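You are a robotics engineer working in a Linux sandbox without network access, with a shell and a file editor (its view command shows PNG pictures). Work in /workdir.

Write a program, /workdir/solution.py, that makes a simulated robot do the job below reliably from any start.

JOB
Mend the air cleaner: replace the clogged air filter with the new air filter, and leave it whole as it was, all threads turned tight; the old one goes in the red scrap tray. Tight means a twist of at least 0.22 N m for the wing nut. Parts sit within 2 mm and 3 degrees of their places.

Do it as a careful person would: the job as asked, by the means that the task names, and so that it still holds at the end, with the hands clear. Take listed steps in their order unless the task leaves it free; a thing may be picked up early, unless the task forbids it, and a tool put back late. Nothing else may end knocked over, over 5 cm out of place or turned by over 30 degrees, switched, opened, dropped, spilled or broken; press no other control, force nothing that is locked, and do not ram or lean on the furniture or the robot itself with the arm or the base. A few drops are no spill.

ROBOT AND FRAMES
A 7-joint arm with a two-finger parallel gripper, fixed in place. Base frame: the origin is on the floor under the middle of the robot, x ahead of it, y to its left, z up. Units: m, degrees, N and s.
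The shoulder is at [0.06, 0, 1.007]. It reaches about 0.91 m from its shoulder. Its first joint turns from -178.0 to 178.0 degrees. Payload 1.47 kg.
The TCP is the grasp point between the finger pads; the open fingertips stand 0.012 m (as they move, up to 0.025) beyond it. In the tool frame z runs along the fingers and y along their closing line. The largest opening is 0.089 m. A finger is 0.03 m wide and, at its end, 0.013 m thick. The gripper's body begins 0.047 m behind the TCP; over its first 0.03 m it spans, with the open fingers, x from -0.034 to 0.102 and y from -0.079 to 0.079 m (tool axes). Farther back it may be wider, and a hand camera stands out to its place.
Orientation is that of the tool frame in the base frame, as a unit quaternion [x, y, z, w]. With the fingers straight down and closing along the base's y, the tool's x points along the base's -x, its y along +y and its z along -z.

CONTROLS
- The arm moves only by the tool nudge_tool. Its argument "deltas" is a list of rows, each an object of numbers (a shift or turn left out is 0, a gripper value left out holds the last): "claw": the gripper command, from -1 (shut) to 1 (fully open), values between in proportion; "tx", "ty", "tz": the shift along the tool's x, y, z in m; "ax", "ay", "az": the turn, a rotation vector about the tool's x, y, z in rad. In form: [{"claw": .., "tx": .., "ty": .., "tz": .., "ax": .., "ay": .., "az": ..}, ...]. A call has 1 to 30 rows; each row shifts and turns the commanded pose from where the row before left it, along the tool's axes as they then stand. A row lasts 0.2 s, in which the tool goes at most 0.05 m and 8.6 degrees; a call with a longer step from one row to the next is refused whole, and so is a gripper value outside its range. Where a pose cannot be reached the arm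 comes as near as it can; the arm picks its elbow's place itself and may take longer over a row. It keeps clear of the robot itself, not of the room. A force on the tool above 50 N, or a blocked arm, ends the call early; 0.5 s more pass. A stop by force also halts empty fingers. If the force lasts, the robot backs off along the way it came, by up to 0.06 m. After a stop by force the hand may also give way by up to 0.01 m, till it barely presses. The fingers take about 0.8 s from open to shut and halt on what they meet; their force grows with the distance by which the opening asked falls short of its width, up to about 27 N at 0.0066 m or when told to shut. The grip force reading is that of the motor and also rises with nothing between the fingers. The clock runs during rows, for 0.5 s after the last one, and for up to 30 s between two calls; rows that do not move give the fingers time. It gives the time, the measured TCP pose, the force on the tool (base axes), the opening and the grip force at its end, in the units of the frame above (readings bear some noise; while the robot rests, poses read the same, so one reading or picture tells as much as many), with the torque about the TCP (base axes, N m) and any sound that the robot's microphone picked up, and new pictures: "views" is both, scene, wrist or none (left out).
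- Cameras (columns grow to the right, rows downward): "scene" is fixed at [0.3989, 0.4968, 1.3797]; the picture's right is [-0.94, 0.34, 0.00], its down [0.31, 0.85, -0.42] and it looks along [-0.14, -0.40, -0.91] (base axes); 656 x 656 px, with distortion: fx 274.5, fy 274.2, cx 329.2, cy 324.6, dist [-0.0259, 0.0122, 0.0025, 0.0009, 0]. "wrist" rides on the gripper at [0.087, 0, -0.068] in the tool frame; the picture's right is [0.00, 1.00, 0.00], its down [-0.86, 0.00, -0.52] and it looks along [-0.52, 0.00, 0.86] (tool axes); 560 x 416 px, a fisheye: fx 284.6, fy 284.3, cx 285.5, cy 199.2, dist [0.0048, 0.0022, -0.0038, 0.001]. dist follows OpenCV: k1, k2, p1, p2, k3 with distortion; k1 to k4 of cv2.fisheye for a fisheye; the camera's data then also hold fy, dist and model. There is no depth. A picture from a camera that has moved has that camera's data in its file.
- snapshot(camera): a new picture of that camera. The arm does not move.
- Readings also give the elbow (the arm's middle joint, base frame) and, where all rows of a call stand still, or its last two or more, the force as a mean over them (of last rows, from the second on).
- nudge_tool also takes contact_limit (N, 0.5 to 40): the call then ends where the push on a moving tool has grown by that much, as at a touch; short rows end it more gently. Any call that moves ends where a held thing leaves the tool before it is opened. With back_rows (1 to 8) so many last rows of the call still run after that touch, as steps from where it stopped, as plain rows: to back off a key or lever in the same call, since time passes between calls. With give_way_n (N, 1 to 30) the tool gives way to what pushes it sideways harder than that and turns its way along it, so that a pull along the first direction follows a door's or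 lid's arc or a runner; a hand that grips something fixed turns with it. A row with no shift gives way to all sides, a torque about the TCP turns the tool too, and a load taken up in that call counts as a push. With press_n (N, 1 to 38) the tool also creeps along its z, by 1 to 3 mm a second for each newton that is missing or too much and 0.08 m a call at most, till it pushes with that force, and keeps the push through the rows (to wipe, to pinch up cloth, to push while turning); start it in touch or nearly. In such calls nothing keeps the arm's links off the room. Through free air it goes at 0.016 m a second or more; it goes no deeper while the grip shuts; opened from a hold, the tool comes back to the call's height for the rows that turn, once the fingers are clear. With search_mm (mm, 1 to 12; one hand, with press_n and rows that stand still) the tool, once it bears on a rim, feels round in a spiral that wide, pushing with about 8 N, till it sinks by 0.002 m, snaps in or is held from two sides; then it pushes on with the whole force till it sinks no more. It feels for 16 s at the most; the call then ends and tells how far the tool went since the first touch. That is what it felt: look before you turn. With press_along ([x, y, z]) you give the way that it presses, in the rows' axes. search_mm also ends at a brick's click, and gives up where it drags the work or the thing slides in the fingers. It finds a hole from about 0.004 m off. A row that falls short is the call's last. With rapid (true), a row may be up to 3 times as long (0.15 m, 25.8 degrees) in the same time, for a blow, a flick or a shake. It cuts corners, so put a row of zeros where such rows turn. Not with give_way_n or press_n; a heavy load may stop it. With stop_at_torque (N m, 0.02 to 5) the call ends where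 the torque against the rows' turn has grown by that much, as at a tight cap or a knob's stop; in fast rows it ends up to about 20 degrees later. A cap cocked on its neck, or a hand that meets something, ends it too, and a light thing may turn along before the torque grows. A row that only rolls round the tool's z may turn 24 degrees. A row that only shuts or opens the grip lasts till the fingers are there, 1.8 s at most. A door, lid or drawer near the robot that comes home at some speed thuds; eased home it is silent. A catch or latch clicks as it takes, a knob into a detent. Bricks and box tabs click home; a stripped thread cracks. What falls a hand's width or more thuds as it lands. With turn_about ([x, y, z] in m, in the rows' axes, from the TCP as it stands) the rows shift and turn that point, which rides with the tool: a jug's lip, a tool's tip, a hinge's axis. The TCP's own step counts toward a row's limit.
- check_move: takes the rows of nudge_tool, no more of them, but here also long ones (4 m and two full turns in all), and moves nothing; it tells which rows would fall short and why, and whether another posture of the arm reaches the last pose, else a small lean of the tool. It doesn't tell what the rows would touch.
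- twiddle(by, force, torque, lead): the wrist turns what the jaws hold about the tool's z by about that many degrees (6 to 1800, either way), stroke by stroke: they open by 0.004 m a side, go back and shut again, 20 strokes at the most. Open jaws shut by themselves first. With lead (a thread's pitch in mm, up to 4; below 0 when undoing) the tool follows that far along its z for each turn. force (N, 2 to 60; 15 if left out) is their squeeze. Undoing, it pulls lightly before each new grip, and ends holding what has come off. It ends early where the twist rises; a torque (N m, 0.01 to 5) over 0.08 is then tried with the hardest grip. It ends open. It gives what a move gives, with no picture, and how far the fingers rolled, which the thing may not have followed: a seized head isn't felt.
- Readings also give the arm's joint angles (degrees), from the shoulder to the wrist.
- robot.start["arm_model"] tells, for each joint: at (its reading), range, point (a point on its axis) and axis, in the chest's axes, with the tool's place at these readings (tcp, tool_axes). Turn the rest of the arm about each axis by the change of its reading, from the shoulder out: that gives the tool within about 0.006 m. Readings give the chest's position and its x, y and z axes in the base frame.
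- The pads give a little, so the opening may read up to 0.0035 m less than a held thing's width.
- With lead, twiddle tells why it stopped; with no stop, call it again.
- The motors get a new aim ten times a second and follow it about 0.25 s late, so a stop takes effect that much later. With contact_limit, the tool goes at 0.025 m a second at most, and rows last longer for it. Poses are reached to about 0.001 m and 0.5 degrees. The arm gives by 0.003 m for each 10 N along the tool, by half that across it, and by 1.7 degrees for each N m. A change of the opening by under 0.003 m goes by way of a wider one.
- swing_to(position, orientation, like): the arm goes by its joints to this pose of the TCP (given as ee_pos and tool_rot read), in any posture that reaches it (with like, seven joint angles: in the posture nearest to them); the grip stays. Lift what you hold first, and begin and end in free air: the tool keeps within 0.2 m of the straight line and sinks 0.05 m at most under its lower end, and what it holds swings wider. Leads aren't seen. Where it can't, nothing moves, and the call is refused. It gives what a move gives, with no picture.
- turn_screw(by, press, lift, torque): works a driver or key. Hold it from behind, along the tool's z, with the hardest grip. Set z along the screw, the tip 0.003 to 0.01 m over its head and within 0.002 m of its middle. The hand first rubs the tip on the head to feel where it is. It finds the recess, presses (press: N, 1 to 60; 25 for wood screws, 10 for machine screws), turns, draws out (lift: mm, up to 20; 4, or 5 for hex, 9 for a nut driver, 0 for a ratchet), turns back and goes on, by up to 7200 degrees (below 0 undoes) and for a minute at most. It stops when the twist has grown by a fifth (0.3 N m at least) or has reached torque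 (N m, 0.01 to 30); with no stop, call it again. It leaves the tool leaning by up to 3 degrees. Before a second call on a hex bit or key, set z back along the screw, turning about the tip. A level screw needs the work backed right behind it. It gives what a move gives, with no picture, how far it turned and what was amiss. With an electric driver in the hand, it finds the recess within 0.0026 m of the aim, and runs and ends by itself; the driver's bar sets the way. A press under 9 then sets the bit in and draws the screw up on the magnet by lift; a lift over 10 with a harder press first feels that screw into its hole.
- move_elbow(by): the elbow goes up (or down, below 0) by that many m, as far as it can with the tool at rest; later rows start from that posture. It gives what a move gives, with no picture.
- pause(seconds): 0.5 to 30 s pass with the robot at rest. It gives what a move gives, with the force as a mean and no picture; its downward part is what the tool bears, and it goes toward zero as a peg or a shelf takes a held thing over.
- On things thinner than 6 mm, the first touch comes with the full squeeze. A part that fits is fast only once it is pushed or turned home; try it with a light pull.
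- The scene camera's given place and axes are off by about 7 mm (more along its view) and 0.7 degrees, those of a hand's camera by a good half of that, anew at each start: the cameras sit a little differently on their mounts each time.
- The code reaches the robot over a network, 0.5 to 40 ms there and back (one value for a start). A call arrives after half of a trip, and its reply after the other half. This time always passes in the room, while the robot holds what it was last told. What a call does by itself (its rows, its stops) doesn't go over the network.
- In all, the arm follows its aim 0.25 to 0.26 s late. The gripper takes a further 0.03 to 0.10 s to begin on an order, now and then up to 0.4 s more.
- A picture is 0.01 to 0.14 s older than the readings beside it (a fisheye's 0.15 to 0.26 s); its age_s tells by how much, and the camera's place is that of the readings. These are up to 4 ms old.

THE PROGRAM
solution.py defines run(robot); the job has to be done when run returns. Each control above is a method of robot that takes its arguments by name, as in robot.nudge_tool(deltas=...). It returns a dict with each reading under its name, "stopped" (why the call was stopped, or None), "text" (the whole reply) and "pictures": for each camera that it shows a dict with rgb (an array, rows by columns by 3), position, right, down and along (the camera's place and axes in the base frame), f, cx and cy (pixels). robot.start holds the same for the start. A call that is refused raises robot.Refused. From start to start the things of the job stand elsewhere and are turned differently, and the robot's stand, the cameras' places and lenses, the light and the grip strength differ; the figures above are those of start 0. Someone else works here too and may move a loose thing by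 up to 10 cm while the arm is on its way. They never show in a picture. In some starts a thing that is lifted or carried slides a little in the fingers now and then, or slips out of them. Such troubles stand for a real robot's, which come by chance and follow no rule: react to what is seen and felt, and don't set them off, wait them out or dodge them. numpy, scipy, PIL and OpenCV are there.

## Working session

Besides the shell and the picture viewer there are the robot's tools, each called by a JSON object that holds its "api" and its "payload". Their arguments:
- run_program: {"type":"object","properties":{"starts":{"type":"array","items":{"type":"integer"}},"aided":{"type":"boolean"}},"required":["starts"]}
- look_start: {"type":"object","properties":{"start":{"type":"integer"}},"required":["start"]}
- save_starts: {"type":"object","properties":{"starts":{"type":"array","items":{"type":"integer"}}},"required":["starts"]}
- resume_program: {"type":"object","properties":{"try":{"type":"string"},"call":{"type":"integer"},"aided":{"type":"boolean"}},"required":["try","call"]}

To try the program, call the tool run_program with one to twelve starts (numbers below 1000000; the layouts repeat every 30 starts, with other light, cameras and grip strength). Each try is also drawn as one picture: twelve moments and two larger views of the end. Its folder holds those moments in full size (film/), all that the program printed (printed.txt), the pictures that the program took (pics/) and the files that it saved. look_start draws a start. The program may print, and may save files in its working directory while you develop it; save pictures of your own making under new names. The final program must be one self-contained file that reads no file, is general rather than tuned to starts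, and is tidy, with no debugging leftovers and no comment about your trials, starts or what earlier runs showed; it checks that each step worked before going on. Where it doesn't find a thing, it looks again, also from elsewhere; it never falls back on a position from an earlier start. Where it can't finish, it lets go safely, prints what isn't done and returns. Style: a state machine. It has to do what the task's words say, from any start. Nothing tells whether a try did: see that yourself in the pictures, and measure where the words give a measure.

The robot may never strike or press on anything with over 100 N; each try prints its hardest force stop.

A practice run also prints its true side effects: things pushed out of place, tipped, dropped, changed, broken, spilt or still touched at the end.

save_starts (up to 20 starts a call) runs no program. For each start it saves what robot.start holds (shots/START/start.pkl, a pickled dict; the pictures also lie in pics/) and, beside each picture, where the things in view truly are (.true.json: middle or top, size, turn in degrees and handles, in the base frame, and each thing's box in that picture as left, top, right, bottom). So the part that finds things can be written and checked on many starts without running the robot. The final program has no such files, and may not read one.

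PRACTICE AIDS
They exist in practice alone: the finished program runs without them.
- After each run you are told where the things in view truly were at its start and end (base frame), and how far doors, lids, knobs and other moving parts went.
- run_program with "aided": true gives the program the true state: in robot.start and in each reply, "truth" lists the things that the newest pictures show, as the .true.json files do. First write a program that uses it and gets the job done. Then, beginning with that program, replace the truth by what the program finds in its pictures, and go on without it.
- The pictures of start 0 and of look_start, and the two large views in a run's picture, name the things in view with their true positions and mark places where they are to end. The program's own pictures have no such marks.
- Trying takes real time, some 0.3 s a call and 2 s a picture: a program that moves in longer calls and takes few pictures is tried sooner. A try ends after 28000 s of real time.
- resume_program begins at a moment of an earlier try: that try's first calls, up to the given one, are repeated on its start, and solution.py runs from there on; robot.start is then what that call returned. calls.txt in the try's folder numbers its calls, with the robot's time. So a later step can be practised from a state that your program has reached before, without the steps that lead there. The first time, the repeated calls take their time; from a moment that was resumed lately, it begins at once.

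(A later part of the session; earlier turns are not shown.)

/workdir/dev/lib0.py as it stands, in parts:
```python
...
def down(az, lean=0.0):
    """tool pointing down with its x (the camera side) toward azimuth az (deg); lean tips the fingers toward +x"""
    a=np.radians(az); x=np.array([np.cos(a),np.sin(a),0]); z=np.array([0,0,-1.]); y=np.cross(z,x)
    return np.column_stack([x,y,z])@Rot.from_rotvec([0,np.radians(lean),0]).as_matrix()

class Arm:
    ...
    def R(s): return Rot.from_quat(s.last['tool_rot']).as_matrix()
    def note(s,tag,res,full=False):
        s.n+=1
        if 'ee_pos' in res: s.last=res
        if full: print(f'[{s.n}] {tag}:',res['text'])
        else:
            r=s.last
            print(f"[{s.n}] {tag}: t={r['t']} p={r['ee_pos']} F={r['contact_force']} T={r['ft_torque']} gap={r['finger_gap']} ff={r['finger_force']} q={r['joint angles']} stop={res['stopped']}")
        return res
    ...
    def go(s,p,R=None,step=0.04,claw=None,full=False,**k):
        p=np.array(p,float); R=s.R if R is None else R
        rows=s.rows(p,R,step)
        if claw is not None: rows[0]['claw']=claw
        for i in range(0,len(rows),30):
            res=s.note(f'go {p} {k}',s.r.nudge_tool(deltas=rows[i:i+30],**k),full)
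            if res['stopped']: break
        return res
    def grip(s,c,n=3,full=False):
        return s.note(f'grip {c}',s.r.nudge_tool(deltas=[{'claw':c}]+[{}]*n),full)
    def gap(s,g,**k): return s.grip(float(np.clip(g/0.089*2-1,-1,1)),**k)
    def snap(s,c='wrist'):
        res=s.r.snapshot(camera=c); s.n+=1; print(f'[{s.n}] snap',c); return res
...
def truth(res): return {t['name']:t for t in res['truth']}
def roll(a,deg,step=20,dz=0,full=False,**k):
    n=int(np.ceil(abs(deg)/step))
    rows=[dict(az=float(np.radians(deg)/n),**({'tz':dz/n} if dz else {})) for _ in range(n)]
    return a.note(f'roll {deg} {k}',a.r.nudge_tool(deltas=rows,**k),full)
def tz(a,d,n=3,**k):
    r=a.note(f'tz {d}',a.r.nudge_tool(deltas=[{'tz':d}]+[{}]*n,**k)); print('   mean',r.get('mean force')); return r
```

View /tmp/m.png

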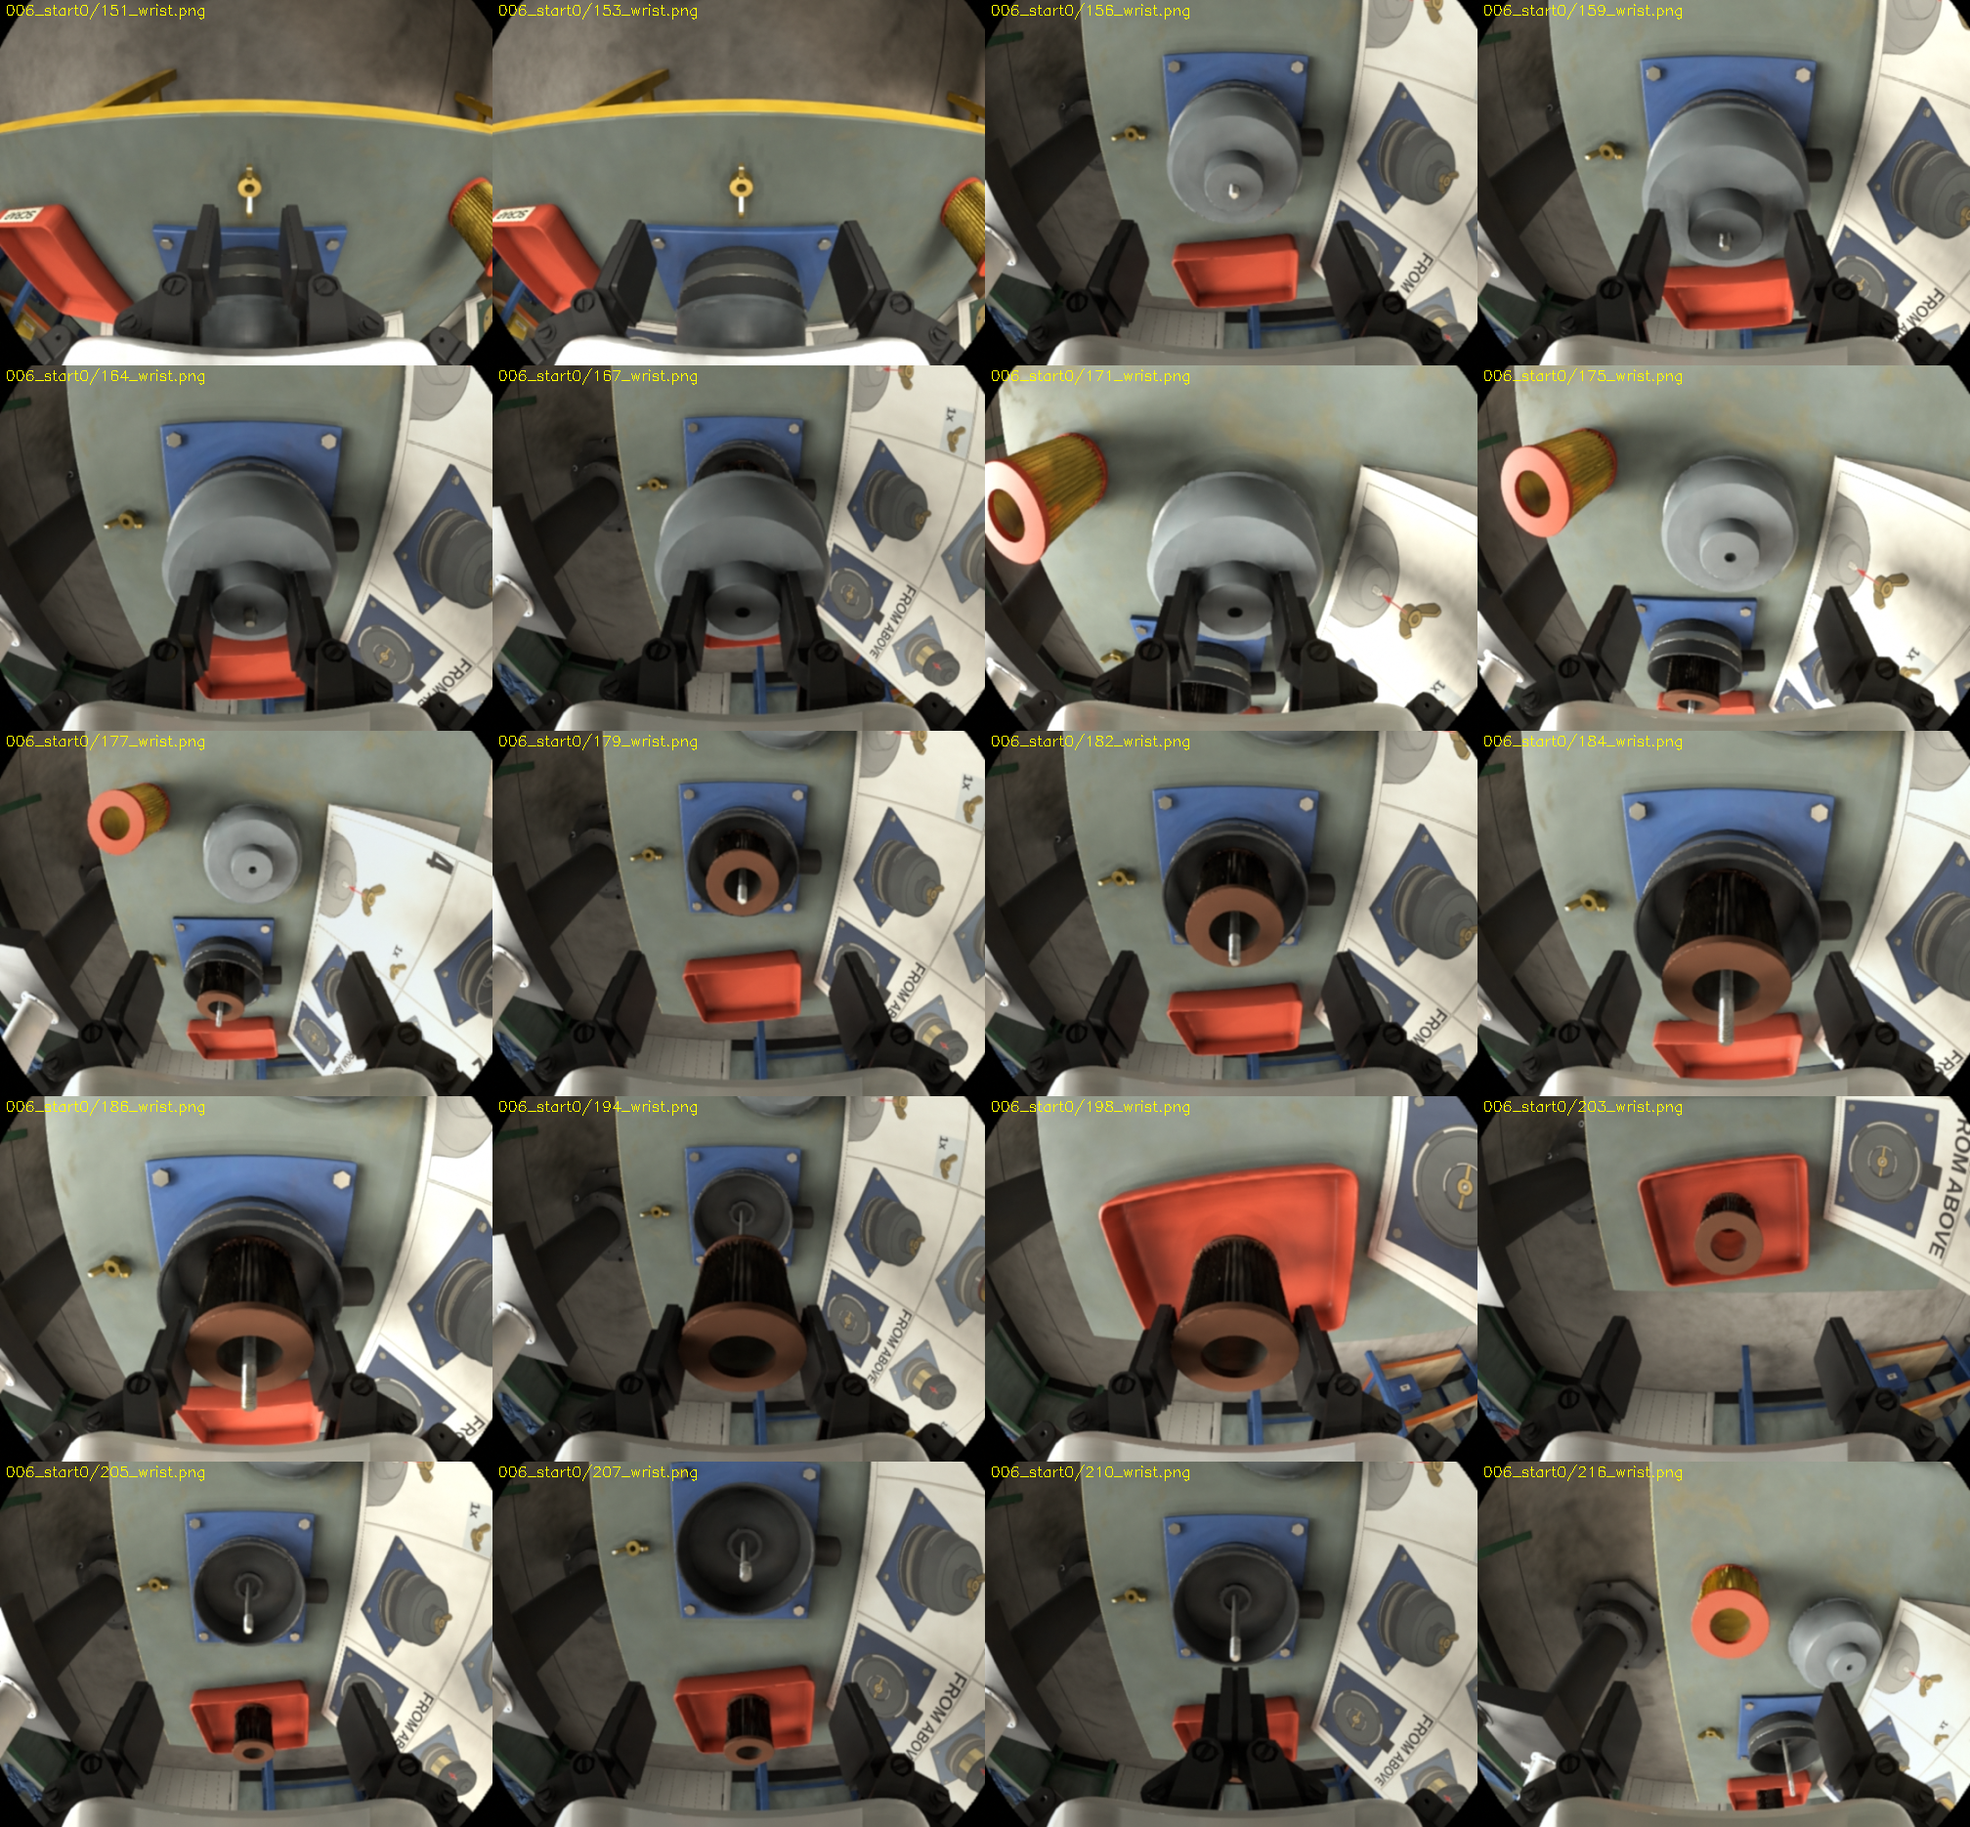

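```bash
cd /workdir; tail -1 runs/006_start0/calls.txt; cat >> dev/lib0.py <<'E'
def show(a,*names,c='wrist'):
    r=a.snap(c)
    for n in names: print('   ',truth(r).get(n))
def settle(a,p,R=None):
    a.go(p,R)
    for i in range(3):
        if np.linalg.norm(a.p-np.array(p))<0.0003: break
        a.go(p,R)
E
cat > dev/e5.py <<'E'
def run(robot):
    a=Arm(robot)
    c=np.array([.585,.23]); yaw=-90; D=down(90)
    settle(a,[.506,.442,0.85],D); a.snap(); a.go([.506,.442,0.811]); a.grip(-1); a.snap()
    a.go([.506,.442,0.93]); settle(a,[*c,0.93],D); show(a,'new air filter')
    a.go([*c,0.85],step=0.02); 
    a.go([*c,0.82],step=0.002,contact_limit=5);  show(a,'new air filter')
    for i in range(3): tz(a,0.001)
    show(a,'new air filter')
    for i in range(3): tz(a,-0.001)
    a.gap(0.089); a.go([*c,0.9]); show(a,'new air filter')
    settle(a,[.621,.391,0.9],D); a.gap(0.06); settle(a,[.621,.391,0.83],D); a.go([.621,.391,0.805]); a.grip(-1); a.snap()
    a.go([.621,.391,0.93]); settle(a,[*c,0.93],D); a.go([*c,0.89]); show(a,'air cleaner cover')
    a.go([*c,0.845],step=0.002,contact_limit=4); show(a,'air cleaner cover')
    for i in range(3): tz(a,0.001)
    show(a,'air cleaner cover')
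    for i in range(3): tz(a,-0.001)
    a.gap(0.07); a.go([*c,0.9]); show(a,'air cleaner cover')
    a.gap(0.03)
    a.go([.481,.23,0.9],down(180)); settle(a,[.481,.23,0.79],down(180)); a.go([.481,.23,0.7745]); a.grip(-1); a.snap()
    a.go([.481,.23,0.9]); settle(a,[*c,0.9],down(90));  show(a,'wing nut')
    a.go([*c,0.875],step=0.001,contact_limit=3); show(a,'wing nut')
    for i in range(2): tz(a,0.001)
    show(a,'wing nut')
    roll(a,180); show(a,'wing nut')
    for k in range(16):
        tz(a,-0.002); tz(a,0.002)
        a.gap(0.05,n=0)
        roll(a,-180)
        a.grip(-1,n=0)
        r=roll(a,180,step=10,dz=0.0005,stop_at_torque=0.15,full=False)
        if r['stopped']: break
    show(a,'wing nut','air cleaner cover')
    for i in range(10):
        r=a.note('t',robot.nudge_tool(deltas=[{'az':0.03},{},{},{}]))
        if abs(r['ft_torque'][2])>0.45: break
    print(r['text'])
E
cat dev/lib0.py dev/e5.py > solution.py
```

```text
181 247.2 s snapshot
```

{"api": "resume_program", "payload": {"try": "runs/006_start0", "call": 181, "aided": true}}

```text
start 0: the program ran to its end; ended at 485 s after 159 calls; force stops 0; side effects: ac nut is still touched; picture: runs/007_start0/film.png
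truly, at the start (base frame, m): new air filter middle [0.506, 0.442, 0.775], turned -76.0 degrees; air cleaner cover middle [0.585, 0.23, 0.814], turned -90.0 degrees; wing nut middle [0.585, 0.23, 0.851], turned -90.0 degrees; scrap top [0.591, 0.022, 0.744], turned -82.0 degrees
truly, at the end (base frame, m): air cleaner cover middle [0.585, 0.23, 0.814], turned -90.0 degrees; wing nut middle [0.585, 0.23, 0.851], turned 64.0 degrees; clogged air filter middle [0.592, 0.023, 0.779], turned -90.0 degrees; scrap top [0.591, 0.022, 0.744], turned -82.0 degrees; air cleaner leaflet middle [0.793, 0.235, 0.873], turned -90.0 degrees; red scrap tray middle [0.591, 0.022, 0.756], turned -82.0 degrees; oil plunger middle [0.52, 0.594, 0.756], turned -90.0 degrees; short socket wrench middle [0.65, 0.62, 0.807], turned 0.0 degrees; rotor screw middle [0.52, 0.632, 0.755], turned -90.0 degrees
6.7, 24.3, -3.6, 99.3, 1.6, 56.4, -57.6] stop=stopped in row 3: the torque grew by the amount asked; the commanded pose is now the measured one
[149] snap wrist
    {'name': 'wing nut', 'centre': [0.585, 0.23, 0.851], 'size': [0.038, 0.015, 0.018], 'yaw': 80.0, 'tilt': 0, 'foot_top_z': [0.842, 0.86]}
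    {'name': 'air cleaner cover', 'centre': [0.585, 0.23, 0.814], 'size': [0.104, 0.104, 0.055], 'yaw': -90.0, 'tilt': 0, 'foot_top_z': [0.787, 0.842]}
[150] t: t=473.2 p=[0.5849, 0.2295, 0.881] F=[0.4, 0.0, 0.1] T=[0.04, -0.01, 0.1] gap=0.0037 ff=24.8 q=[26.9, 24.3, -3.8, 99.3, 1.7, 56.4, -56.3] stop=None
[151] t: t=474.5 p=[0.5848, 0.2295, 0.881] F=[-0.5, 0.0, 0.3] T=[-0.14, 0.03, 0.13] gap=0.0037 ff=24.1 q=[27.1, 24.4, -4.0, 99.3, 1.8, 56.4, -54.6] stop=None
[152] t: t=475.8 p=[0.5848, 0.2295, 0.881] F=[-0.5, -0.8, 0.2] T=[-0.08, 0.06, 0.1] gap=0.0037 ff=24.4 q=[27.3, 24.3, -4.2, 99.3, 2.0, 56.4, -53.1] stop=None
[153] t: t=477.1 p=[0.5848, 0.2295, 0.8809] F=[-0.2, -0.5, -0.4] T=[0.15, -0.02, 0.13] gap=0.0037 ff=24.7 q=[27.5, 24.4, -4.5, 99.3, 2.1, 56.4, -51.3] stop=None
[154] t: t=478.4 p=[0.5848, 0.2295, 0.8809] F=[1.2, 0.7, 0.0] T=[0.11, -0.04, 0.16] gap=0.0037 ff=24.8 q=[27.7, 24.3, -4.7, 99.3, 2.2, 56.4, -50.0] stop=None
[155] t: t=479.7 p=[0.5848, 0.2295, 0.8809] F=[0.1, -0.2, 0.9] T=[-0.06, 0.03, 0.12] gap=0.0037 ff=24.5 q=[27.9, 24.4, -4.9, 99.3, 2.4, 56.4, -48.2] stop=None
[156] t: t=481.1 p=[0.5848, 0.2295, 0.8809] F=[1.3, 1.3, 0.1] T=[-0.11, 0.0, 0.23] gap=0.0037 ff=24.6 q=[28.1, 24.4, -5.2, 99.3, 2.5, 56.4, -46.6] stop=None
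[157] t: t=482.4 p=[0.5848, 0.2295, 0.8809] F=[2.1, 1.7, -0.2] T=[-0.06, -0.02, 0.26] gap=0.0037 ff=24.3 q=[28.3, 24.4, -5.4, 99.3, 2.6, 56.4, -44.9] stop=None
[158] t: t=483.7 p=[0.5848, 0.2296, 0.8809] F=[1.3, 1.4, 0.6] T=[0.09, -0.1, 0.27] gap=0.0037 ff=25.4 q=[28.5, 24.4, -5.6, 99.3, 2.6, 56.5, -43.5] stop=None
[159] t: t=485.0 p=[0.5847, 0.2296, 0.8809] F=[2.3, 1.3, -1.0] T=[-0.01, -0.03, 0.29] gap=0.0037 ff=24.5 q=[28.7, 24.4, -5.8, 99.3, 2.8, 56.5, -41.9] stop=None
t: 485.0
ee_pos: [0.5847, 0.2296, 0.8809]
tool_rot: [0.849, 0.528, 0.0, 0.001]
contact_force: [2.3, 1.3, -1.0]
mean force: [0.35, -0.4, 0.32]
ft_torque: [-0.01, -0.03, 0.29]
finger_gap: 0.0037
finger_force: 24.5
joint angles: [28.7, 24.4, -5.8, 99.3, 2.8, 56.5, -41.9]
elbow: [0.2118, 0.0754, 1.2532]
joints allow a turn about the tool's z of: [250.0, -140.0]
chest position: [-0.0001, 0.0, 1.007]
chest axes: [[1.0, 0.0, 0.0], [0.0, 1.0, 0.0], [0.0, 0.0, 1.0]]
```

```bash
cd /workdir; cat > dev/short.sh <<'E'
#!/bin/bash
cat $1/printed.txt | grep -v -E 'snap' | sed 's/q=\[.*\] stop/stop/; s/stop=None//; s/: the force on.*//; s/.size.*, .yaw/yaw/; s/ff=[0-9.]*//; s/{.name.: //; s/.foot_top_z.//' | cut -c1-150
E
chmod +x dev/short.sh; dev/short.sh runs/007_start0 > /tmp/o; grep -n -E "filter|cover|nut|limit|tz|mean" /tmp/o | head -62 | sed 's/T=\[[^]]*\]//; s/t=[0-9.]*//' | cut -c1-125;  grep -E "roll 180" /tmp/o | sed 's/{.*}//'
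```

```text
11:    'new air filter', 'centre': [0.585, 0.23, 0.895], yaw': -76.0, 'tilt': 1, : [0.859, 0.93]}
13:[15] go [0.585 0.23  0.82 ] {'contact_limit': 5}:  p=[0.5849, 0.2297, 0.8253] F=[0.3, 0.7, 0.7]  gap=0.0566  stop=stopped
14:    'new air filter', 'centre': [0.585, 0.229, 0.789], yaw': -76.0, 'tilt': 1, : [0.754, 0.825]}
15:[17] tz 0.001:  p=[0.5848, 0.2295, 0.8253] F=[0.5, 2.6, 2.4]  gap=0.0566  
16:   mean [0.26, 1.95, 1.71]
17:[18] tz 0.001:  p=[0.5849, 0.2297, 0.8252] F=[-0.3, 2.3, 3.9]  gap=0.0566  
18:   mean [-0.38, 1.59, 4.09]
19:[19] tz 0.001:  p=[0.5851, 0.2298, 0.8251] F=[-0.8, 1.2, 4.7]  gap=0.0566  
20:   mean [-1.12, 1.22, 5.57]
21:    'new air filter', 'centre': [0.585, 0.229, 0.789], yaw': -76.0, 'tilt': 1, : [0.754, 0.825]}
22:[21] tz -0.001:  p=[0.5851, 0.2298, 0.8252] F=[-0.4, 2.1, 3.9]  gap=0.0566  
23:   mean [-0.54, 1.51, 4.41]
24:[22] tz -0.001:  p=[0.5849, 0.2295, 0.8253] F=[0.9, 1.6, 4.0]  gap=0.0566  
25:   mean [0.3, 2.13, 2.8]
26:[23] tz -0.001:  p=[0.5849, 0.2296, 0.8253] F=[-0.4, 2.4, 0.6]  gap=0.0566  
27:   mean [0.68, 1.49, 0.72]
30:    'new air filter', 'centre': [0.585, 0.23, 0.789], yaw': -76.0, 'tilt': 0, : [0.754, 0.824]}
48:    'air cleaner cover', 'centre': [0.584, 0.227, 0.851], yaw': -90.0, 'tilt': 0, : [0.823, 0.879]}
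49:[46] go [0.585 0.23  0.845] {'contact_limit': 4}:  p=[0.5848, 0.2309, 0.8527] F=[-0.3, -0.6, -0.4]  gap=0.037  stop=stoppe
50:    'air cleaner cover', 'centre': [0.585, 0.23, 0.815], yaw': -90.0, 'tilt': 0, : [0.787, 0.842]}
51:[48] tz 0.001:  p=[0.585, 0.2309, 0.8526] F=[0.1, 0.7, 1.8]  gap=0.037  
52:   mean [-0.24, 0.15, 1.96]
53:[49] tz 0.001:  p=[0.5848, 0.2309, 0.8526] F=[-0.5, 0.1, 2.7]  gap=0.037  
54:   mean [0.13, -0.03, 2.45]
55:[50] tz 0.001:  p=[0.5853, 0.2311, 0.8525] F=[-1.6, -0.1, 5.3]  gap=0.037  
56:   mean [-0.75, -0.69, 5.91]
57:    'air cleaner cover', 'centre': [0.585, 0.23, 0.814], yaw': -90.0, 'tilt': 0, : [0.787, 0.842]}
58:[52] tz -0.001:  p=[0.5851, 0.2311, 0.8525] F=[0.3, -1.0, 5.1]  gap=0.037  
59:   mean [0.73, -0.75, 4.02]
60:[53] tz -0.001:  p=[0.585, 0.231, 0.8525] F=[1.6, -0.9, 3.0]  gap=0.037  
61:   mean [2.46, -0.67, 2.39]
62:[54] tz -0.001:  p=[0.5849, 0.231, 0.8526] F=[1.1, 1.5, -1.9]  gap=0.037  
63:   mean [2.15, 0.34, -0.99]
66:    'air cleaner cover', 'centre': [0.585, 0.23, 0.815], yaw': -90.0, 'tilt': 0, : [0.787, 0.842]}
77:    'wing nut', 'centre': [0.585, 0.23, 0.874], yaw': 90.0, 'tilt': 0, : [0.865, 0.883]}
78:[70] go [0.585 0.23  0.875] {'contact_limit': 3}:  p=[0.5849, 0.2297, 0.8822] F=[-0.3, 1.0, 0.0]  gap=0.003  stop=stopped 
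79:    'wing nut', 'centre': [0.585, 0.23, 0.857], yaw': 90.0, 'tilt': 0, : [0.848, 0.866]}
80:[72] tz 0.001:  p=[0.5849, 0.2297, 0.8822] F=[-0.3, -0.5, 2.3]  gap=0.003  
81:   mean [-0.72, -0.18, 2.41]
82:[73] tz 0.001:  p=[0.5849, 0.2297, 0.8822] F=[-0.3, -0.5, 2.8]  gap=0.003  
83:   mean [-0.39, -0.44, 2.57]
84:    'wing nut', 'centre': [0.585, 0.23, 0.857], yaw': 90.0, 'tilt': 0, : [0.848, 0.866]}
86:    'wing nut', 'centre': [0.585, 0.23, 0.856], yaw': -90.0, 'tilt': 0, : [0.847, 0.865]}
87:[77] tz -0.002:  p=[0.5851, 0.2303, 0.8819] F=[2.5, 2.5, -1.7]  gap=0.0036  
88:   mean [2.37, 2.13, -0.94]
89:[78] tz 0.002:  p=[0.5851, 0.2303, 0.8819] F=[1.1, 2.3, 2.0]  gap=0.0036  
90:   mean [1.26, 2.49, 2.07]
95:[83] tz -0.002:  p=[0.585, 0.2306, 0.881] F=[0.2, 3.6, -2.3]  gap=0.0036  
96:   mean [0.4, 3.49, -2.59]
97:[84] tz 0.002:  p=[0.5851, 0.2306, 0.881] F=[-1.5, 2.9, 0.9]  gap=0.0036  
98:   mean [-1.5, 3.01, 0.62]
103:[89] tz -0.002:  p=[0.5851, 0.2303, 0.8815] F=[-1.0, 2.9, -0.2]  gap=0.0036  
104:   mean [-0.55, 2.51, -0.49]
105:[90] tz 0.002:  p=[0.5851, 0.2303, 0.8815] F=[-1.0, 2.4, 1.8]  gap=0.0036  
106:   mean [-1.35, 2.41, 1.1]
111:[95] tz -0.002:  p=[0.5851, 0.2308, 0.8802] F=[0.7, 3.7, -3.8]  gap=0.0034  
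112:   mean [0.32, 3.6, -3.33]
113:[96] tz 0.002:  p=[0.5851, 0.2308, 0.8802] F=[-0.8, 2.2, 0.2]  gap=0.0034  
114:   mean [-1.32, 3.34, 0.24]
119:[101] tz -0.002:  p=[0.5852, 0.231, 0.8804] F=[-0.1, 4.2, -3.6]  gap=0.0036  
120:   mean [-0.02, 3.43, -2.8]
121:[102] tz 0.002:  p=[0.5852, 0.231, 0.8804] F=[-0.2, 4.8, 0.3]  gap=0.0033  
[75] roll 180 : t=334.2 p=[0.5851, 0.2304, 0.8819] F=[-0.6, 2.2, 3.2] T=[-0.01, 0.03, 0.04] gap=0.0036  
[82] roll 180 : t=345.7 p=[0.5852, 0.2306, 0.881] F=[-1.2, 3.5, 0.1] T=[0.12, 0.04, 0.01] gap=0.0036  
[88] roll 180 : t=357.2 p=[0.5851, 0.2303, 0.8815] F=[-2.2, 2.0, 2.9] T=[0.01, 0.1, 0.05] gap=0.0036  
[94] roll 180 : t=368.7 p=[0.5851, 0.2307, 0.8801] F=[-0.9, 3.2, 0.5] T=[0.16, 0.01, 0.02] gap=0.0034  
[100] roll 180 : t=380.6 p=[0.5852, 0.231, 0.8804] F=[-0.7, 5.7, -1.0] T=[-0.17, -0.02, 0.02] gap=0.0036  
[106] roll 180 : t=392.5 p=[0.5851, 0.2303, 0.8801] F=[-0.6, 2.9, -0.4] T=[0.11, 0.0, 0.03] gap=0.0037  
[112] roll 180 : t=404.0 p=[0.5848, 0.2302, 0.8799] F=[-0.6, 3.5, 0.1] T=[-0.02, 0.02, 0.01] gap=0.004  
[118] roll 180 : t=415.6 p=[0.585, 0.2309, 0.8805] F=[0.0, 4.4, -0.9] T=[-0.13, 0.01, 0.01] gap=0.0035  
[124] roll 180 : t=427.7 p=[0.5849, 0.23, 0.8801] F=[1.7, 3.2, 0.3] T=[-0.07, -0.04, 0.04] gap=0.0034  
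[130] roll 180 : t=439.4 p=[0.5852, 0.2309, 0.8802] F=[-1.0, 3.1, -0.8] T=[0.09, 0.06, 0.04] gap=0.0039  
[136] roll 180 : t=451.4 p=[0.5851, 0.2298, 0.88] F=[1.3, 2.7, -0.5] T=[0.2, -0.04, 0.04] gap=0.0035  
[142] roll 180 : t=463.0 p=[0.5849, 0.2309, 0.8803] F=[-0.4, 3.8, 0.5] T=[0.19, -0.01, 0.1] gap=0.0035  
[148] roll 180 : t=471.8 p=[0.5849, 0.2295, 0.881] F=[0.4, -0.2, -0.1] T=[-0.04, 0.05, -0.09] gap=0.0037  stop=stopped in row 
```

```bash
cd /workdir; tail -1 runs/007_start0/calls.txt; cat > dev/e6.py <<'E'
def tq(a,n=5):
    v=[robot_.pause(seconds=0.5) for _ in range(n)]
    a.last=v[-1]; x=a.R[:,0]
    print('   T=%.3f sd=%.3f'%(np.mean([r['ft_torque'][2] for r in v]),np.std([r['ft_torque'][2] for r in v])),'yaw %.1f'%np.degrees(np.arctan2(x[1],x[0])),'gap',v[-1]['finger_gap'],[ (k,w) for k,w in v[-1].items() if 'sound' in k or 'heard' in k])
def run(robot):
    global robot_; robot_=robot
    a=Arm(robot)
    tq(a)
    a.gap(0.02); a.note('dn',robot.nudge_tool(deltas=[{'tz':0.0035}])); a.grip(-1); tq(a)
    for i in range(26):
        r=robot.nudge_tool(deltas=[{'az':0.035 if i<14 else 0.07}])
        if 'sound' in r['text'] or 'crack' in r['text']: print(r['text'])
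        tq(a,4)
        if i%4==3: show(a,'wing nut')
E
cat dev/lib0.py dev/e6.py > solution.py
```

```text
340 485.0 s nudge_tool
```

{"api": "resume_program", "payload": {"try": "runs/007_start0", "call": 340, "aided": true}}

```text
start 0: the program ran to its end; ended at 622 s after 149 calls; force stops 0; side effects: ac nut is still touched; picture: runs/008_start0/film.png
truly, at the start (base frame, m): new air filter middle [0.506, 0.442, 0.775], turned -76.0 degrees; air cleaner cover middle [0.585, 0.23, 0.814], turned -90.0 degrees; wing nut middle [0.585, 0.23, 0.851], turned -90.0 degrees; scrap top [0.591, 0.022, 0.744], turned -82.0 degrees
truly, at the end (base frame, m): air cleaner cover middle [0.584, 0.23, 0.814], turned -90.0 degrees; wing nut middle [0.585, 0.23, 0.851], turned 9.0 degrees; clogged air filter middle [0.592, 0.023, 0.779], turned -90.0 degrees; scrap top [0.591, 0.022, 0.744], turned -82.0 degrees; air cleaner leaflet middle [0.793, 0.235, 0.873], turned -90.0 degrees; red scrap tray middle [0.591, 0.022, 0.756], turned -82.0 degrees; oil plunger middle [0.52, 0.594, 0.756], turned -90.0 degrees; short socket wrench middle [0.65, 0.62, 0.807], turned 0.0 degrees; rotor screw middle [0.52, 0.632, 0.755], turned -90.0 degrees
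 T=[0.0, -0.01, -0.01] gap=0.0203 ff=0.0 q=[31.9, 24.6, -9.6, 99.4, 4.7, 56.3, -43.1] stop=None
[2] dn: t=490.1 p=[0.5844, 0.2292, 0.8765] F=[-0.2, -0.4, 0.2] T=[0.0, 0.04, -0.02] gap=0.0203 ff=0.0 q=[31.8, 24.8, -9.5, 99.6, 4.7, 55.9, -43.1] stop=None
[3] grip -1: t=491.8 p=[0.5845, 0.2292, 0.8767] F=[2.9, 1.3, -0.5] T=[-0.15, 0.06, 0.08] gap=0.004 ff=24.6 q=[31.8, 24.8, -9.5, 99.6, 4.7, 55.9, -43.1] stop=None
   T=0.020 sd=0.031 yaw 63.8 gap 0.004 []
   T=0.175 sd=0.072 yaw 61.8 gap 0.004 []
   T=0.170 sd=0.056 yaw 59.7 gap 0.004 []
   T=0.240 sd=0.053 yaw 57.7 gap 0.004 []
   T=0.223 sd=0.033 yaw 55.7 gap 0.004 []
[4] snap wrist
    {'name': 'wing nut', 'centre': [0.585, 0.23, 0.851], 'size': [0.038, 0.015, 0.018], 'yaw': 56.0, 'tilt': 0, 'foot_top_z': [0.842, 0.86]}
   T=0.240 sd=0.041 yaw 53.7 gap 0.004 []
   T=0.233 sd=0.072 yaw 52.0 gap 0.004 []
   T=0.292 sd=0.074 yaw 49.6 gap 0.004 []
   T=0.282 sd=0.064 yaw 47.8 gap 0.0036 []
[5] snap wrist
    {'name': 'wing nut', 'centre': [0.585, 0.23, 0.851], 'size': [0.038, 0.015, 0.018], 'yaw': 48.0, 'tilt': 0, 'foot_top_z': [0.842, 0.86]}
   T=0.318 sd=0.093 yaw 45.9 gap 0.0036 []
   T=0.348 sd=0.075 yaw 43.8 gap 0.0034 []
   T=0.420 sd=0.083 yaw 41.7 gap 0.0034 []
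   T=0.430 sd=0.070 yaw 40.0 gap 0.0036 []
[6] snap wrist
    {'name': 'wing nut', 'centre': [0.585, 0.23, 0.851], 'size': [0.038, 0.015, 0.018], 'yaw': 41.0, 'tilt': 0, 'foot_top_z': [0.842, 0.86]}
   T=0.443 sd=0.098 yaw 38.2 gap 0.0035 []
   T=0.560 sd=0.064 yaw 36.0 gap 0.0034 []
   T=0.677 sd=0.040 yaw 32.4 gap 0.0044 []
   T=0.730 sd=0.041 yaw 28.6 gap 0.0048 []
[7] snap wrist
    {'name': 'wing nut', 'centre': [0.585, 0.23, 0.851], 'size': [0.038, 0.015, 0.018], 'yaw': 31.0, 'tilt': 0, 'foot_top_z': [0.842, 0.86]}
   T=0.740 sd=0.019 yaw 24.8 gap 0.0051 []
   T=0.780 sd=0.017 yaw 20.8 gap 0.0062 []
   T=0.810 sd=0.022 yaw 16.4 gap 0.0071 []
   T=0.807 sd=0.008 yaw 12.9 gap 0.0079 []
[8] snap wrist
    {'name': 'wing nut', 'centre': [0.585, 0.23, 0.851], 'size': [0.038, 0.015, 0.018], 'yaw': 22.0, 'tilt': 0, 'foot_top_z': [0.842, 0.86]}
   T=0.835 sd=0.029 yaw 8.8 gap 0.0087 []
   T=0.835 sd=0.017 yaw 4.7 gap 0.01 []
   T=0.847 sd=0.016 yaw 1.0 gap 0.0109 []
   T=0.837 sd=0.015 yaw -3.2 gap 0.0119 []
[9] snap wrist
    {'name': 'wing nut', 'centre': [0.585, 0.23, 0.851], 'size': [0.038, 0.015, 0.018], 'yaw': 13.0, 'tilt': 0, 'foot_top_z': [0.842, 0.86]}
   T=0.875 sd=0.033 yaw -7.2 gap 0.0129 []
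   T=0.857 sd=0.025 yaw -11.1 gap 0.0143 []
```

```bash
cd /workdir; dev/short.sh runs/008_start0
```

```text
   T=0.142 sd=0.023 yaw 63.6 gap 0.0041 []
[1] grip -0.550561797752809: t=489.4 p=[0.5846, 0.2292, 0.8802] F=[-0.6, 0.3, -0.1] T=[0.0, -0.01, -0.01] gap=0.0203  
[2] dn: t=490.1 p=[0.5844, 0.2292, 0.8765] F=[-0.2, -0.4, 0.2] T=[0.0, 0.04, -0.02] gap=0.0203  
[3] grip -1: t=491.8 p=[0.5845, 0.2292, 0.8767] F=[2.9, 1.3, -0.5] T=[-0.15, 0.06, 0.08] gap=0.004  
   T=0.020 sd=0.031 yaw 63.8 gap 0.004 []
   T=0.175 sd=0.072 yaw 61.8 gap 0.004 []
   T=0.170 sd=0.056 yaw 59.7 gap 0.004 []
   T=0.240 sd=0.053 yaw 57.7 gap 0.004 []
   T=0.223 sd=0.033 yaw 55.7 gap 0.004 []
    'wing nut', 'centre': [0.585, 0.23, 0.851], yaw': 56.0, 'tilt': 0, : [0.842, 0.86]}
   T=0.240 sd=0.041 yaw 53.7 gap 0.004 []
   T=0.233 sd=0.072 yaw 52.0 gap 0.004 []
   T=0.292 sd=0.074 yaw 49.6 gap 0.004 []
   T=0.282 sd=0.064 yaw 47.8 gap 0.0036 []
    'wing nut', 'centre': [0.585, 0.23, 0.851], yaw': 48.0, 'tilt': 0, : [0.842, 0.86]}
   T=0.318 sd=0.093 yaw 45.9 gap 0.0036 []
   T=0.348 sd=0.075 yaw 43.8 gap 0.0034 []
   T=0.420 sd=0.083 yaw 41.7 gap 0.0034 []
   T=0.430 sd=0.070 yaw 40.0 gap 0.0036 []
    'wing nut', 'centre': [0.585, 0.23, 0.851], yaw': 41.0, 'tilt': 0, : [0.842, 0.86]}
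   T=0.443 sd=0.098 yaw 38.2 gap 0.0035 []
   T=0.560 sd=0.064 yaw 36.0 gap 0.0034 []
   T=0.677 sd=0.040 yaw 32.4 gap 0.0044 []
   T=0.730 sd=0.041 yaw 28.6 gap 0.0048 []
    'wing nut', 'centre': [0.585, 0.23, 0.851], yaw': 31.0, 'tilt': 0, : [0.842, 0.86]}
   T=0.740 sd=0.019 yaw 24.8 gap 0.0051 []
   T=0.780 sd=0.017 yaw 20.8 gap 0.0062 []
   T=0.810 sd=0.022 yaw 16.4 gap 0.0071 []
   T=0.807 sd=0.008 yaw 12.9 gap 0.0079 []
    'wing nut', 'centre': [0.585, 0.23, 0.851], yaw': 22.0, 'tilt': 0, : [0.842, 0.86]}
   T=0.835 sd=0.029 yaw 8.8 gap 0.0087 []
   T=0.835 sd=0.017 yaw 4.7 gap 0.01 []
   T=0.847 sd=0.016 yaw 1.0 gap 0.0109 []
   T=0.837 sd=0.015 yaw -3.2 gap 0.0119 []
    'wing nut', 'centre': [0.585, 0.23, 0.851], yaw': 13.0, 'tilt': 0, : [0.842, 0.86]}
   T=0.875 sd=0.033 yaw -7.2 gap 0.0129 []
   T=0.857 sd=0.025 yaw -11.1 gap 0.0143 []
```

```bash
cd /workdir; grep -n -E "snap|grip" runs/007_start0/printed.txt | cut -c1-60 | head -20; cat > dev/e7.py <<'E'
def st(r): return r['stopped'][:20] if r['stopped'] else None
def quiet(a):
    a.note=lambda tag,res,full=False:(setattr(a,'last',res) if 'ee_pos' in res else None,res)[1]
def T(a,n):
    t=truth(a.snap()).get(n); return t and (t['centre'],t['tilt'],t['foot_top_z'][0])
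def run(robot):
    a=Arm(robot); quiet(a)
    c=np.array([.585,.23]); D=down(90)
    for off in ([2,0],[0,2],[4,0],[0,4],[0,-6]):
        o=np.array(off)/1000
        settle(a,[*(c+o),0.845],D)
        r=a.go([*(c+o),0.82],D,step=0.002,contact_limit=5)
        print('filter',off,a.p,st(r),r['contact_force'],T(a,'new air filter'))
        a.go([*(c+o),0.845],D)
    settle(a,[*c,0.845],D); a.go([*c,0.82],D,step=0.002,contact_limit=5)
    a.gap(0.089); a.go([*c,0.9]); print(T(a,'new air filter'))
    settle(a,[.621,.391,0.9],D); a.gap(0.06); settle(a,[.621,.391,0.83],D); a.go([.621,.391,0.805]); a.grip(-1)
    a.go([.621,.391,0.93]); settle(a,[*c,0.93],D); print(T(a,'air cleaner cover'))
    for off in ([2,0],[0,2],[3,0],[0,-3],[5,0],[0,5]):
        o=np.array(off)/1000
        settle(a,[*(c+o),0.9],D); print('   before',T(a,'air cleaner cover'))
        r=a.go([*(c+o),0.845],D,step=0.002,contact_limit=5)
        print('cover',off,a.p,st(r),r['contact_force'],T(a,'air cleaner cover'))
        a.go([*(c+o),0.9],D)
    settle(a,[*c,0.9],D); a.go([*c,0.845],D,step=0.002,contact_limit=5)
    a.gap(0.07); a.go([*c,0.9]); print(T(a,'air cleaner cover'))
    a.gap(0.03)
    a.go([.481,.23,0.9],down(180)); settle(a,[.481,.23,0.79],down(180)); a.go([.481,.23,0.7745]); a.grip(-1)
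    a.go([.481,.23,0.9]); settle(a,[*c,0.9],D)
    for off in ([0,0],[1,0],[0,1],[2,0],[0,2],[3,0],[0,-3],[4,0]):
        o=np.array(off)/1000
        settle(a,[*(c+o),0.892],D); print('   before',T(a,'wing nut'))
        r=a.go([*(c+o),0.875],D,step=0.001,contact_limit=3)
        r=tz(a,0.001)
        print('nut',off,a.p,st(r),T(a,'wing nut'))
        a.go([*(c+o),0.892],D)
E
cat dev/lib0.py dev/e7.py > solution.py
```

```text
5:[5] snap wrist
7:[7] grip -1: t=252.7 p=[0.5058, 0.4429, 0.8106] F=[-1.1, 0
8:[8] snap wrist
13:[13] snap wrist
17:[16] snap wrist
25:[20] snap wrist
33:[24] grip 1.0: t=272.1 p=[0.5848, 0.2293, 0.825] F=[1.0, 
35:[26] snap wrist
41:[31] grip 0.348314606741573: t=279.9 p=[0.6212, 0.3908, 0
47:[37] grip -1: t=286.6 p=[0.6204, 0.392, 0.8058] F=[-0.6, 
48:[38] snap wrist
55:[45] snap wrist
58:[47] snap wrist
66:[51] snap wrist
74:[55] grip 0.5730337078651688: t=308.2 p=[0.5849, 0.231, 0
76:[57] snap wrist
78:[58] grip -0.3258426966292135: t=311.0 p=[0.5849, 0.2302,
85:[65] grip -1: t=319.9 p=[0.4809, 0.23, 0.7743] F=[1.0, -0
86:[66] snap wrist
89:[69] snap wrist
```

{"api": "resume_program", "payload": {"try": "runs/007_start0", "call": 195, "aided": true}}

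```text
start 0: the program ran to its end; ended at 458 s after 200 calls; force stops 0; side effects: ac nut is still touched; picture: runs/009_start0/film.png
truly, at the start (base frame, m): new air filter middle [0.506, 0.442, 0.775], turned -76.0 degrees; air cleaner cover middle [0.585, 0.23, 0.814], turned -90.0 degrees; wing nut middle [0.585, 0.23, 0.851], turned -90.0 degrees; scrap top [0.591, 0.022, 0.744], turned -82.0 degrees
truly, at the end (base frame, m): air cleaner cover middle [0.585, 0.229, 0.815], turned -90.0 degrees; wing nut middle [0.589, 0.229, 0.864], turned 90.0 degrees; clogged air filter middle [0.592, 0.023, 0.779], turned -90.0 degrees; scrap top [0.591, 0.022, 0.744], turned -82.0 degrees; air cleaner leaflet middle [0.793, 0.235, 0.873], turned -90.0 degrees; red scrap tray middle [0.591, 0.022, 0.756], turned -82.0 degrees; oil plunger middle [0.52, 0.594, 0.756], turned -90.0 degrees; short socket wrench middle [0.65, 0.62, 0.807], turned 0.0 degrees; rotor screw middle [0.52, 0.632, 0.755], turned -90.0 degrees
t
cover [2, 0] [0.5866 0.231  0.8682] stopped in row 19: t [-1.2, -0.3, -1.1] ([0.587, 0.23, 0.83], 0, 0.802)
[10] snap wrist
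   before ([0.585, 0.231, 0.862], 1, 0.834)
[11] snap wrist
cover [0, 2] [0.5852 0.2315 0.8534] stopped in row 25: t [0.9, -1.3, -0.3] ([0.585, 0.231, 0.815], 0, 0.787)
[12] snap wrist
   before ([0.588, 0.229, 0.861], 1, 0.833)
[13] snap wrist
cover [3, 0] [0.5872 0.2304 0.8696] stopped in row 18: t [-2.2, -0.6, -0.5] ([0.587, 0.23, 0.831], 0, 0.804)
[14] snap wrist
   before ([0.585, 0.226, 0.861], 0, 0.833)
[15] snap wrist
cover [0, -3] [0.584  0.2281 0.8697] stopped in row 19: t [0.1, 1.9, 0.2] ([0.584, 0.228, 0.831], 0, 0.803)
[16] snap wrist
   before ([0.589, 0.229, 0.862], 0, 0.834)
[17] snap wrist
cover [5, 0] [0.5885 0.23   0.8714] stopped in row 17: t [-1.8, -0.3, -1.1] ([0.588, 0.229, 0.833], 1, 0.804)
[18] snap wrist
   before ([0.585, 0.235, 0.862], 0, 0.835)
[19] snap wrist
cover [0, 5] [0.5849 0.234  0.8714] stopped in row 18: t [-0.4, -0.8, -0.5] ([0.585, 0.233, 0.833], 0, 0.805)
[20] snap wrist
([0.585, 0.229, 0.815], 0, 0.787)
[21] snap wrist
   before ([0.585, 0.231, 0.865], 0, 0.856)
   mean [-0.75, -1.02, 2.03]
[22] snap wrist
nut [0, 0] [0.585  0.2292 0.8826] None ([0.585, 0.23, 0.857], 0, 0.848)
[23] snap wrist
   before ([0.586, 0.231, 0.867], 1, 0.858)
   mean [-0.87, -0.3, -0.52]
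[24] snap wrist
nut [1, 0] [0.5851 0.2295 0.8829] None ([0.585, 0.23, 0.857], 0, 0.848)
[25] snap wrist
   before ([0.585, 0.231, 0.866], 1, 0.857)
   mean [0.24, -0.11, -0.07]
[26] snap wrist
nut [0, 1] [0.585  0.2304 0.8833] None ([0.585, 0.23, 0.857], 0, 0.848)
[27] snap wrist
   before ([0.587, 0.23, 0.866], 0, 0.857)
   mean [-0.46, -0.16, 2.03]
[28] snap wrist
nut [2, 0] [0.5875 0.2302 0.8842] None ([0.588, 0.23, 0.858], 0, 0.849)
[29] snap wrist
   before ([0.585, 0.232, 0.865], 1, 0.856)
   mean [-2.8, -2.8, 2.25]
[30] snap wrist
nut [0, 2] [0.5849 0.2315 0.8839] None ([0.585, 0.23, 0.857], 0, 0.848)
[31] snap wrist
   before ([0.588, 0.229, 0.865], 1, 0.856)
   mean [-0.07, -0.03, 2.23]
[32] snap wrist
nut [3, 0] [0.5873 0.2303 0.8849] None ([0.588, 0.229, 0.858], 1, 0.849)
[33] snap wrist
   before ([0.586, 0.226, 0.865], 1, 0.856)
   mean [0.48, -0.62, 2.16]
[34] snap wrist
nut [0, -3] [0.5851 0.2277 0.8851] None ([0.585, 0.226, 0.858], 1, 0.849)
[35] snap wrist
   before ([0.589, 0.23, 0.866], 0, 0.857)
   mean [0.12, -0.12, 2.09]
[36] snap wrist
nut [4, 0] [0.589  0.2297 0.8848] None ([0.589, 0.229, 0.858], 0, 0.849)
```

```bash
cd /workdir; cat runs/009_start0/printed.txt | cut -c1-200
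```

```text
[1] snap wrist
filter [2, 0] [0.5863 0.2307 0.8306] stopped in row 10: t [-2.0, 0.3, 0.0] ([0.586, 0.23, 0.795], 0, 0.76)
[2] snap wrist
filter [0, 2] [0.5846 0.2315 0.8248] stopped in row 13: t [0.8, -1.4, -0.4] ([0.585, 0.23, 0.789], 0, 0.754)
[3] snap wrist
filter [4, 0] [0.5893 0.2302 0.833 ] stopped in row 9: th [0.0, 0.0, 0.4] ([0.589, 0.23, 0.797], 0, 0.762)
[4] snap wrist
filter [0, 4] [0.585  0.2349 0.8328] stopped in row 10: t [-0.5, 0.6, 0.4] ([0.585, 0.234, 0.797], 0, 0.762)
[5] snap wrist
filter [0, -6] [0.5853 0.2242 0.8327] stopped in row 9: th [0.1, -0.8, 0.2] ([0.585, 0.223, 0.797], 0, 0.762)
[6] snap wrist
([0.585, 0.23, 0.789], 0, 0.754)
[7] snap wrist
([0.585, 0.23, 0.891], 1, 0.863)
[8] snap wrist
   before ([0.587, 0.23, 0.862], 1, 0.834)
[9] snap wrist
cover [2, 0] [0.5866 0.231  0.8682] stopped in row 19: t [-1.2, -0.3, -1.1] ([0.587, 0.23, 0.83], 0, 0.802)
[10] snap wrist
   before ([0.585, 0.231, 0.862], 1, 0.834)
[11] snap wrist
cover [0, 2] [0.5852 0.2315 0.8534] stopped in row 25: t [0.9, -1.3, -0.3] ([0.585, 0.231, 0.815], 0, 0.787)
[12] snap wrist
   before ([0.588, 0.229, 0.861], 1, 0.833)
[13] snap wrist
cover [3, 0] [0.5872 0.2304 0.8696] stopped in row 18: t [-2.2, -0.6, -0.5] ([0.587, 0.23, 0.831], 0, 0.804)
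[14] snap wrist
   before ([0.585, 0.226, 0.861], 0, 0.833)
[15] snap wrist
cover [0, -3] [0.584  0.2281 0.8697] stopped in row 19: t [0.1, 1.9, 0.2] ([0.584, 0.228, 0.831], 0, 0.803)
[16] snap wrist
   before ([0.589, 0.229, 0.862], 0, 0.834)
[17] snap wrist
cover [5, 0] [0.5885 0.23   0.8714] stopped in row 17: t [-1.8, -0.3, -1.1] ([0.588, 0.229, 0.833], 1, 0.804)
[18] snap wrist
   before ([0.585, 0.235, 0.862], 0, 0.835)
[19] snap wrist
cover [0, 5] [0.5849 0.234  0.8714] stopped in row 18: t [-0.4, -0.8, -0.5] ([0.585, 0.233, 0.833], 0, 0.805)
[20] snap wrist
([0.585, 0.229, 0.815], 0, 0.787)
[21] snap wrist
   before ([0.585, 0.231, 0.865], 0, 0.856)
   mean [-0.75, -1.02, 2.03]
[22] snap wrist
nut [0, 0] [0.585  0.2292 0.8826] None ([0.585, 0.23, 0.857], 0, 0.848)
[23] snap wrist
   before ([0.586, 0.231, 0.867], 1, 0.858)
   mean [-0.87, -0.3, -0.52]
[24] snap wrist
nut [1, 0] [0.5851 0.2295 0.8829] None ([0.585, 0.23, 0.857], 0, 0.848)
[25] snap wrist
   before ([0.585, 0.231, 0.866], 1, 0.857)
   mean [0.24, -0.11, -0.07]
[26] snap wrist
nut [0, 1] [0.585  0.2304 0.8833] None ([0.585, 0.23, 0.857], 0, 0.848)
[27] snap wrist
   before ([0.587, 0.23, 0.866], 0, 0.857)
   mean [-0.46, -0.16, 2.03]
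[28] snap wrist
nut [2, 0] [0.5875 0.2302 0.8842] None ([0.588, 0.23, 0.858], 0, 0.849)
[29] snap wrist
   before ([0.585, 0.232, 0.865], 1, 0.856)
   mean [-2.8, -2.8, 2.25]
[30] snap wrist
nut [0, 2] [0.5849 0.2315 0.8839] None ([0.585, 0.23, 0.857], 0, 0.848)
[31] snap wrist
   before ([0.588, 0.229, 0.865], 1, 0.856)
   mean [-0.07, -0.03, 2.23]
[32] snap wrist
nut [3, 0] [0.5873 0.2303 0.8849] None ([0.588, 0.229, 0.858], 1, 0.849)
[33] snap wrist
   before ([0.586, 0.226, 0.865], 1, 0.856)
   mean [0.48, -0.62, 2.16]
[34] snap wrist
nut [0, -3] [0.5851 0.2277 0.8851] None ([0.585, 0.226, 0.858], 1, 0.849)
[35] snap wrist
   before ([0.589, 0.23, 0.866], 0, 0.857)
   mean [0.12, -0.12, 2.09]
[36] snap wrist
nut [4, 0] [0.589  0.2297 0.8848] None ([0.589, 0.229, 0.858], 0, 0.849)
```

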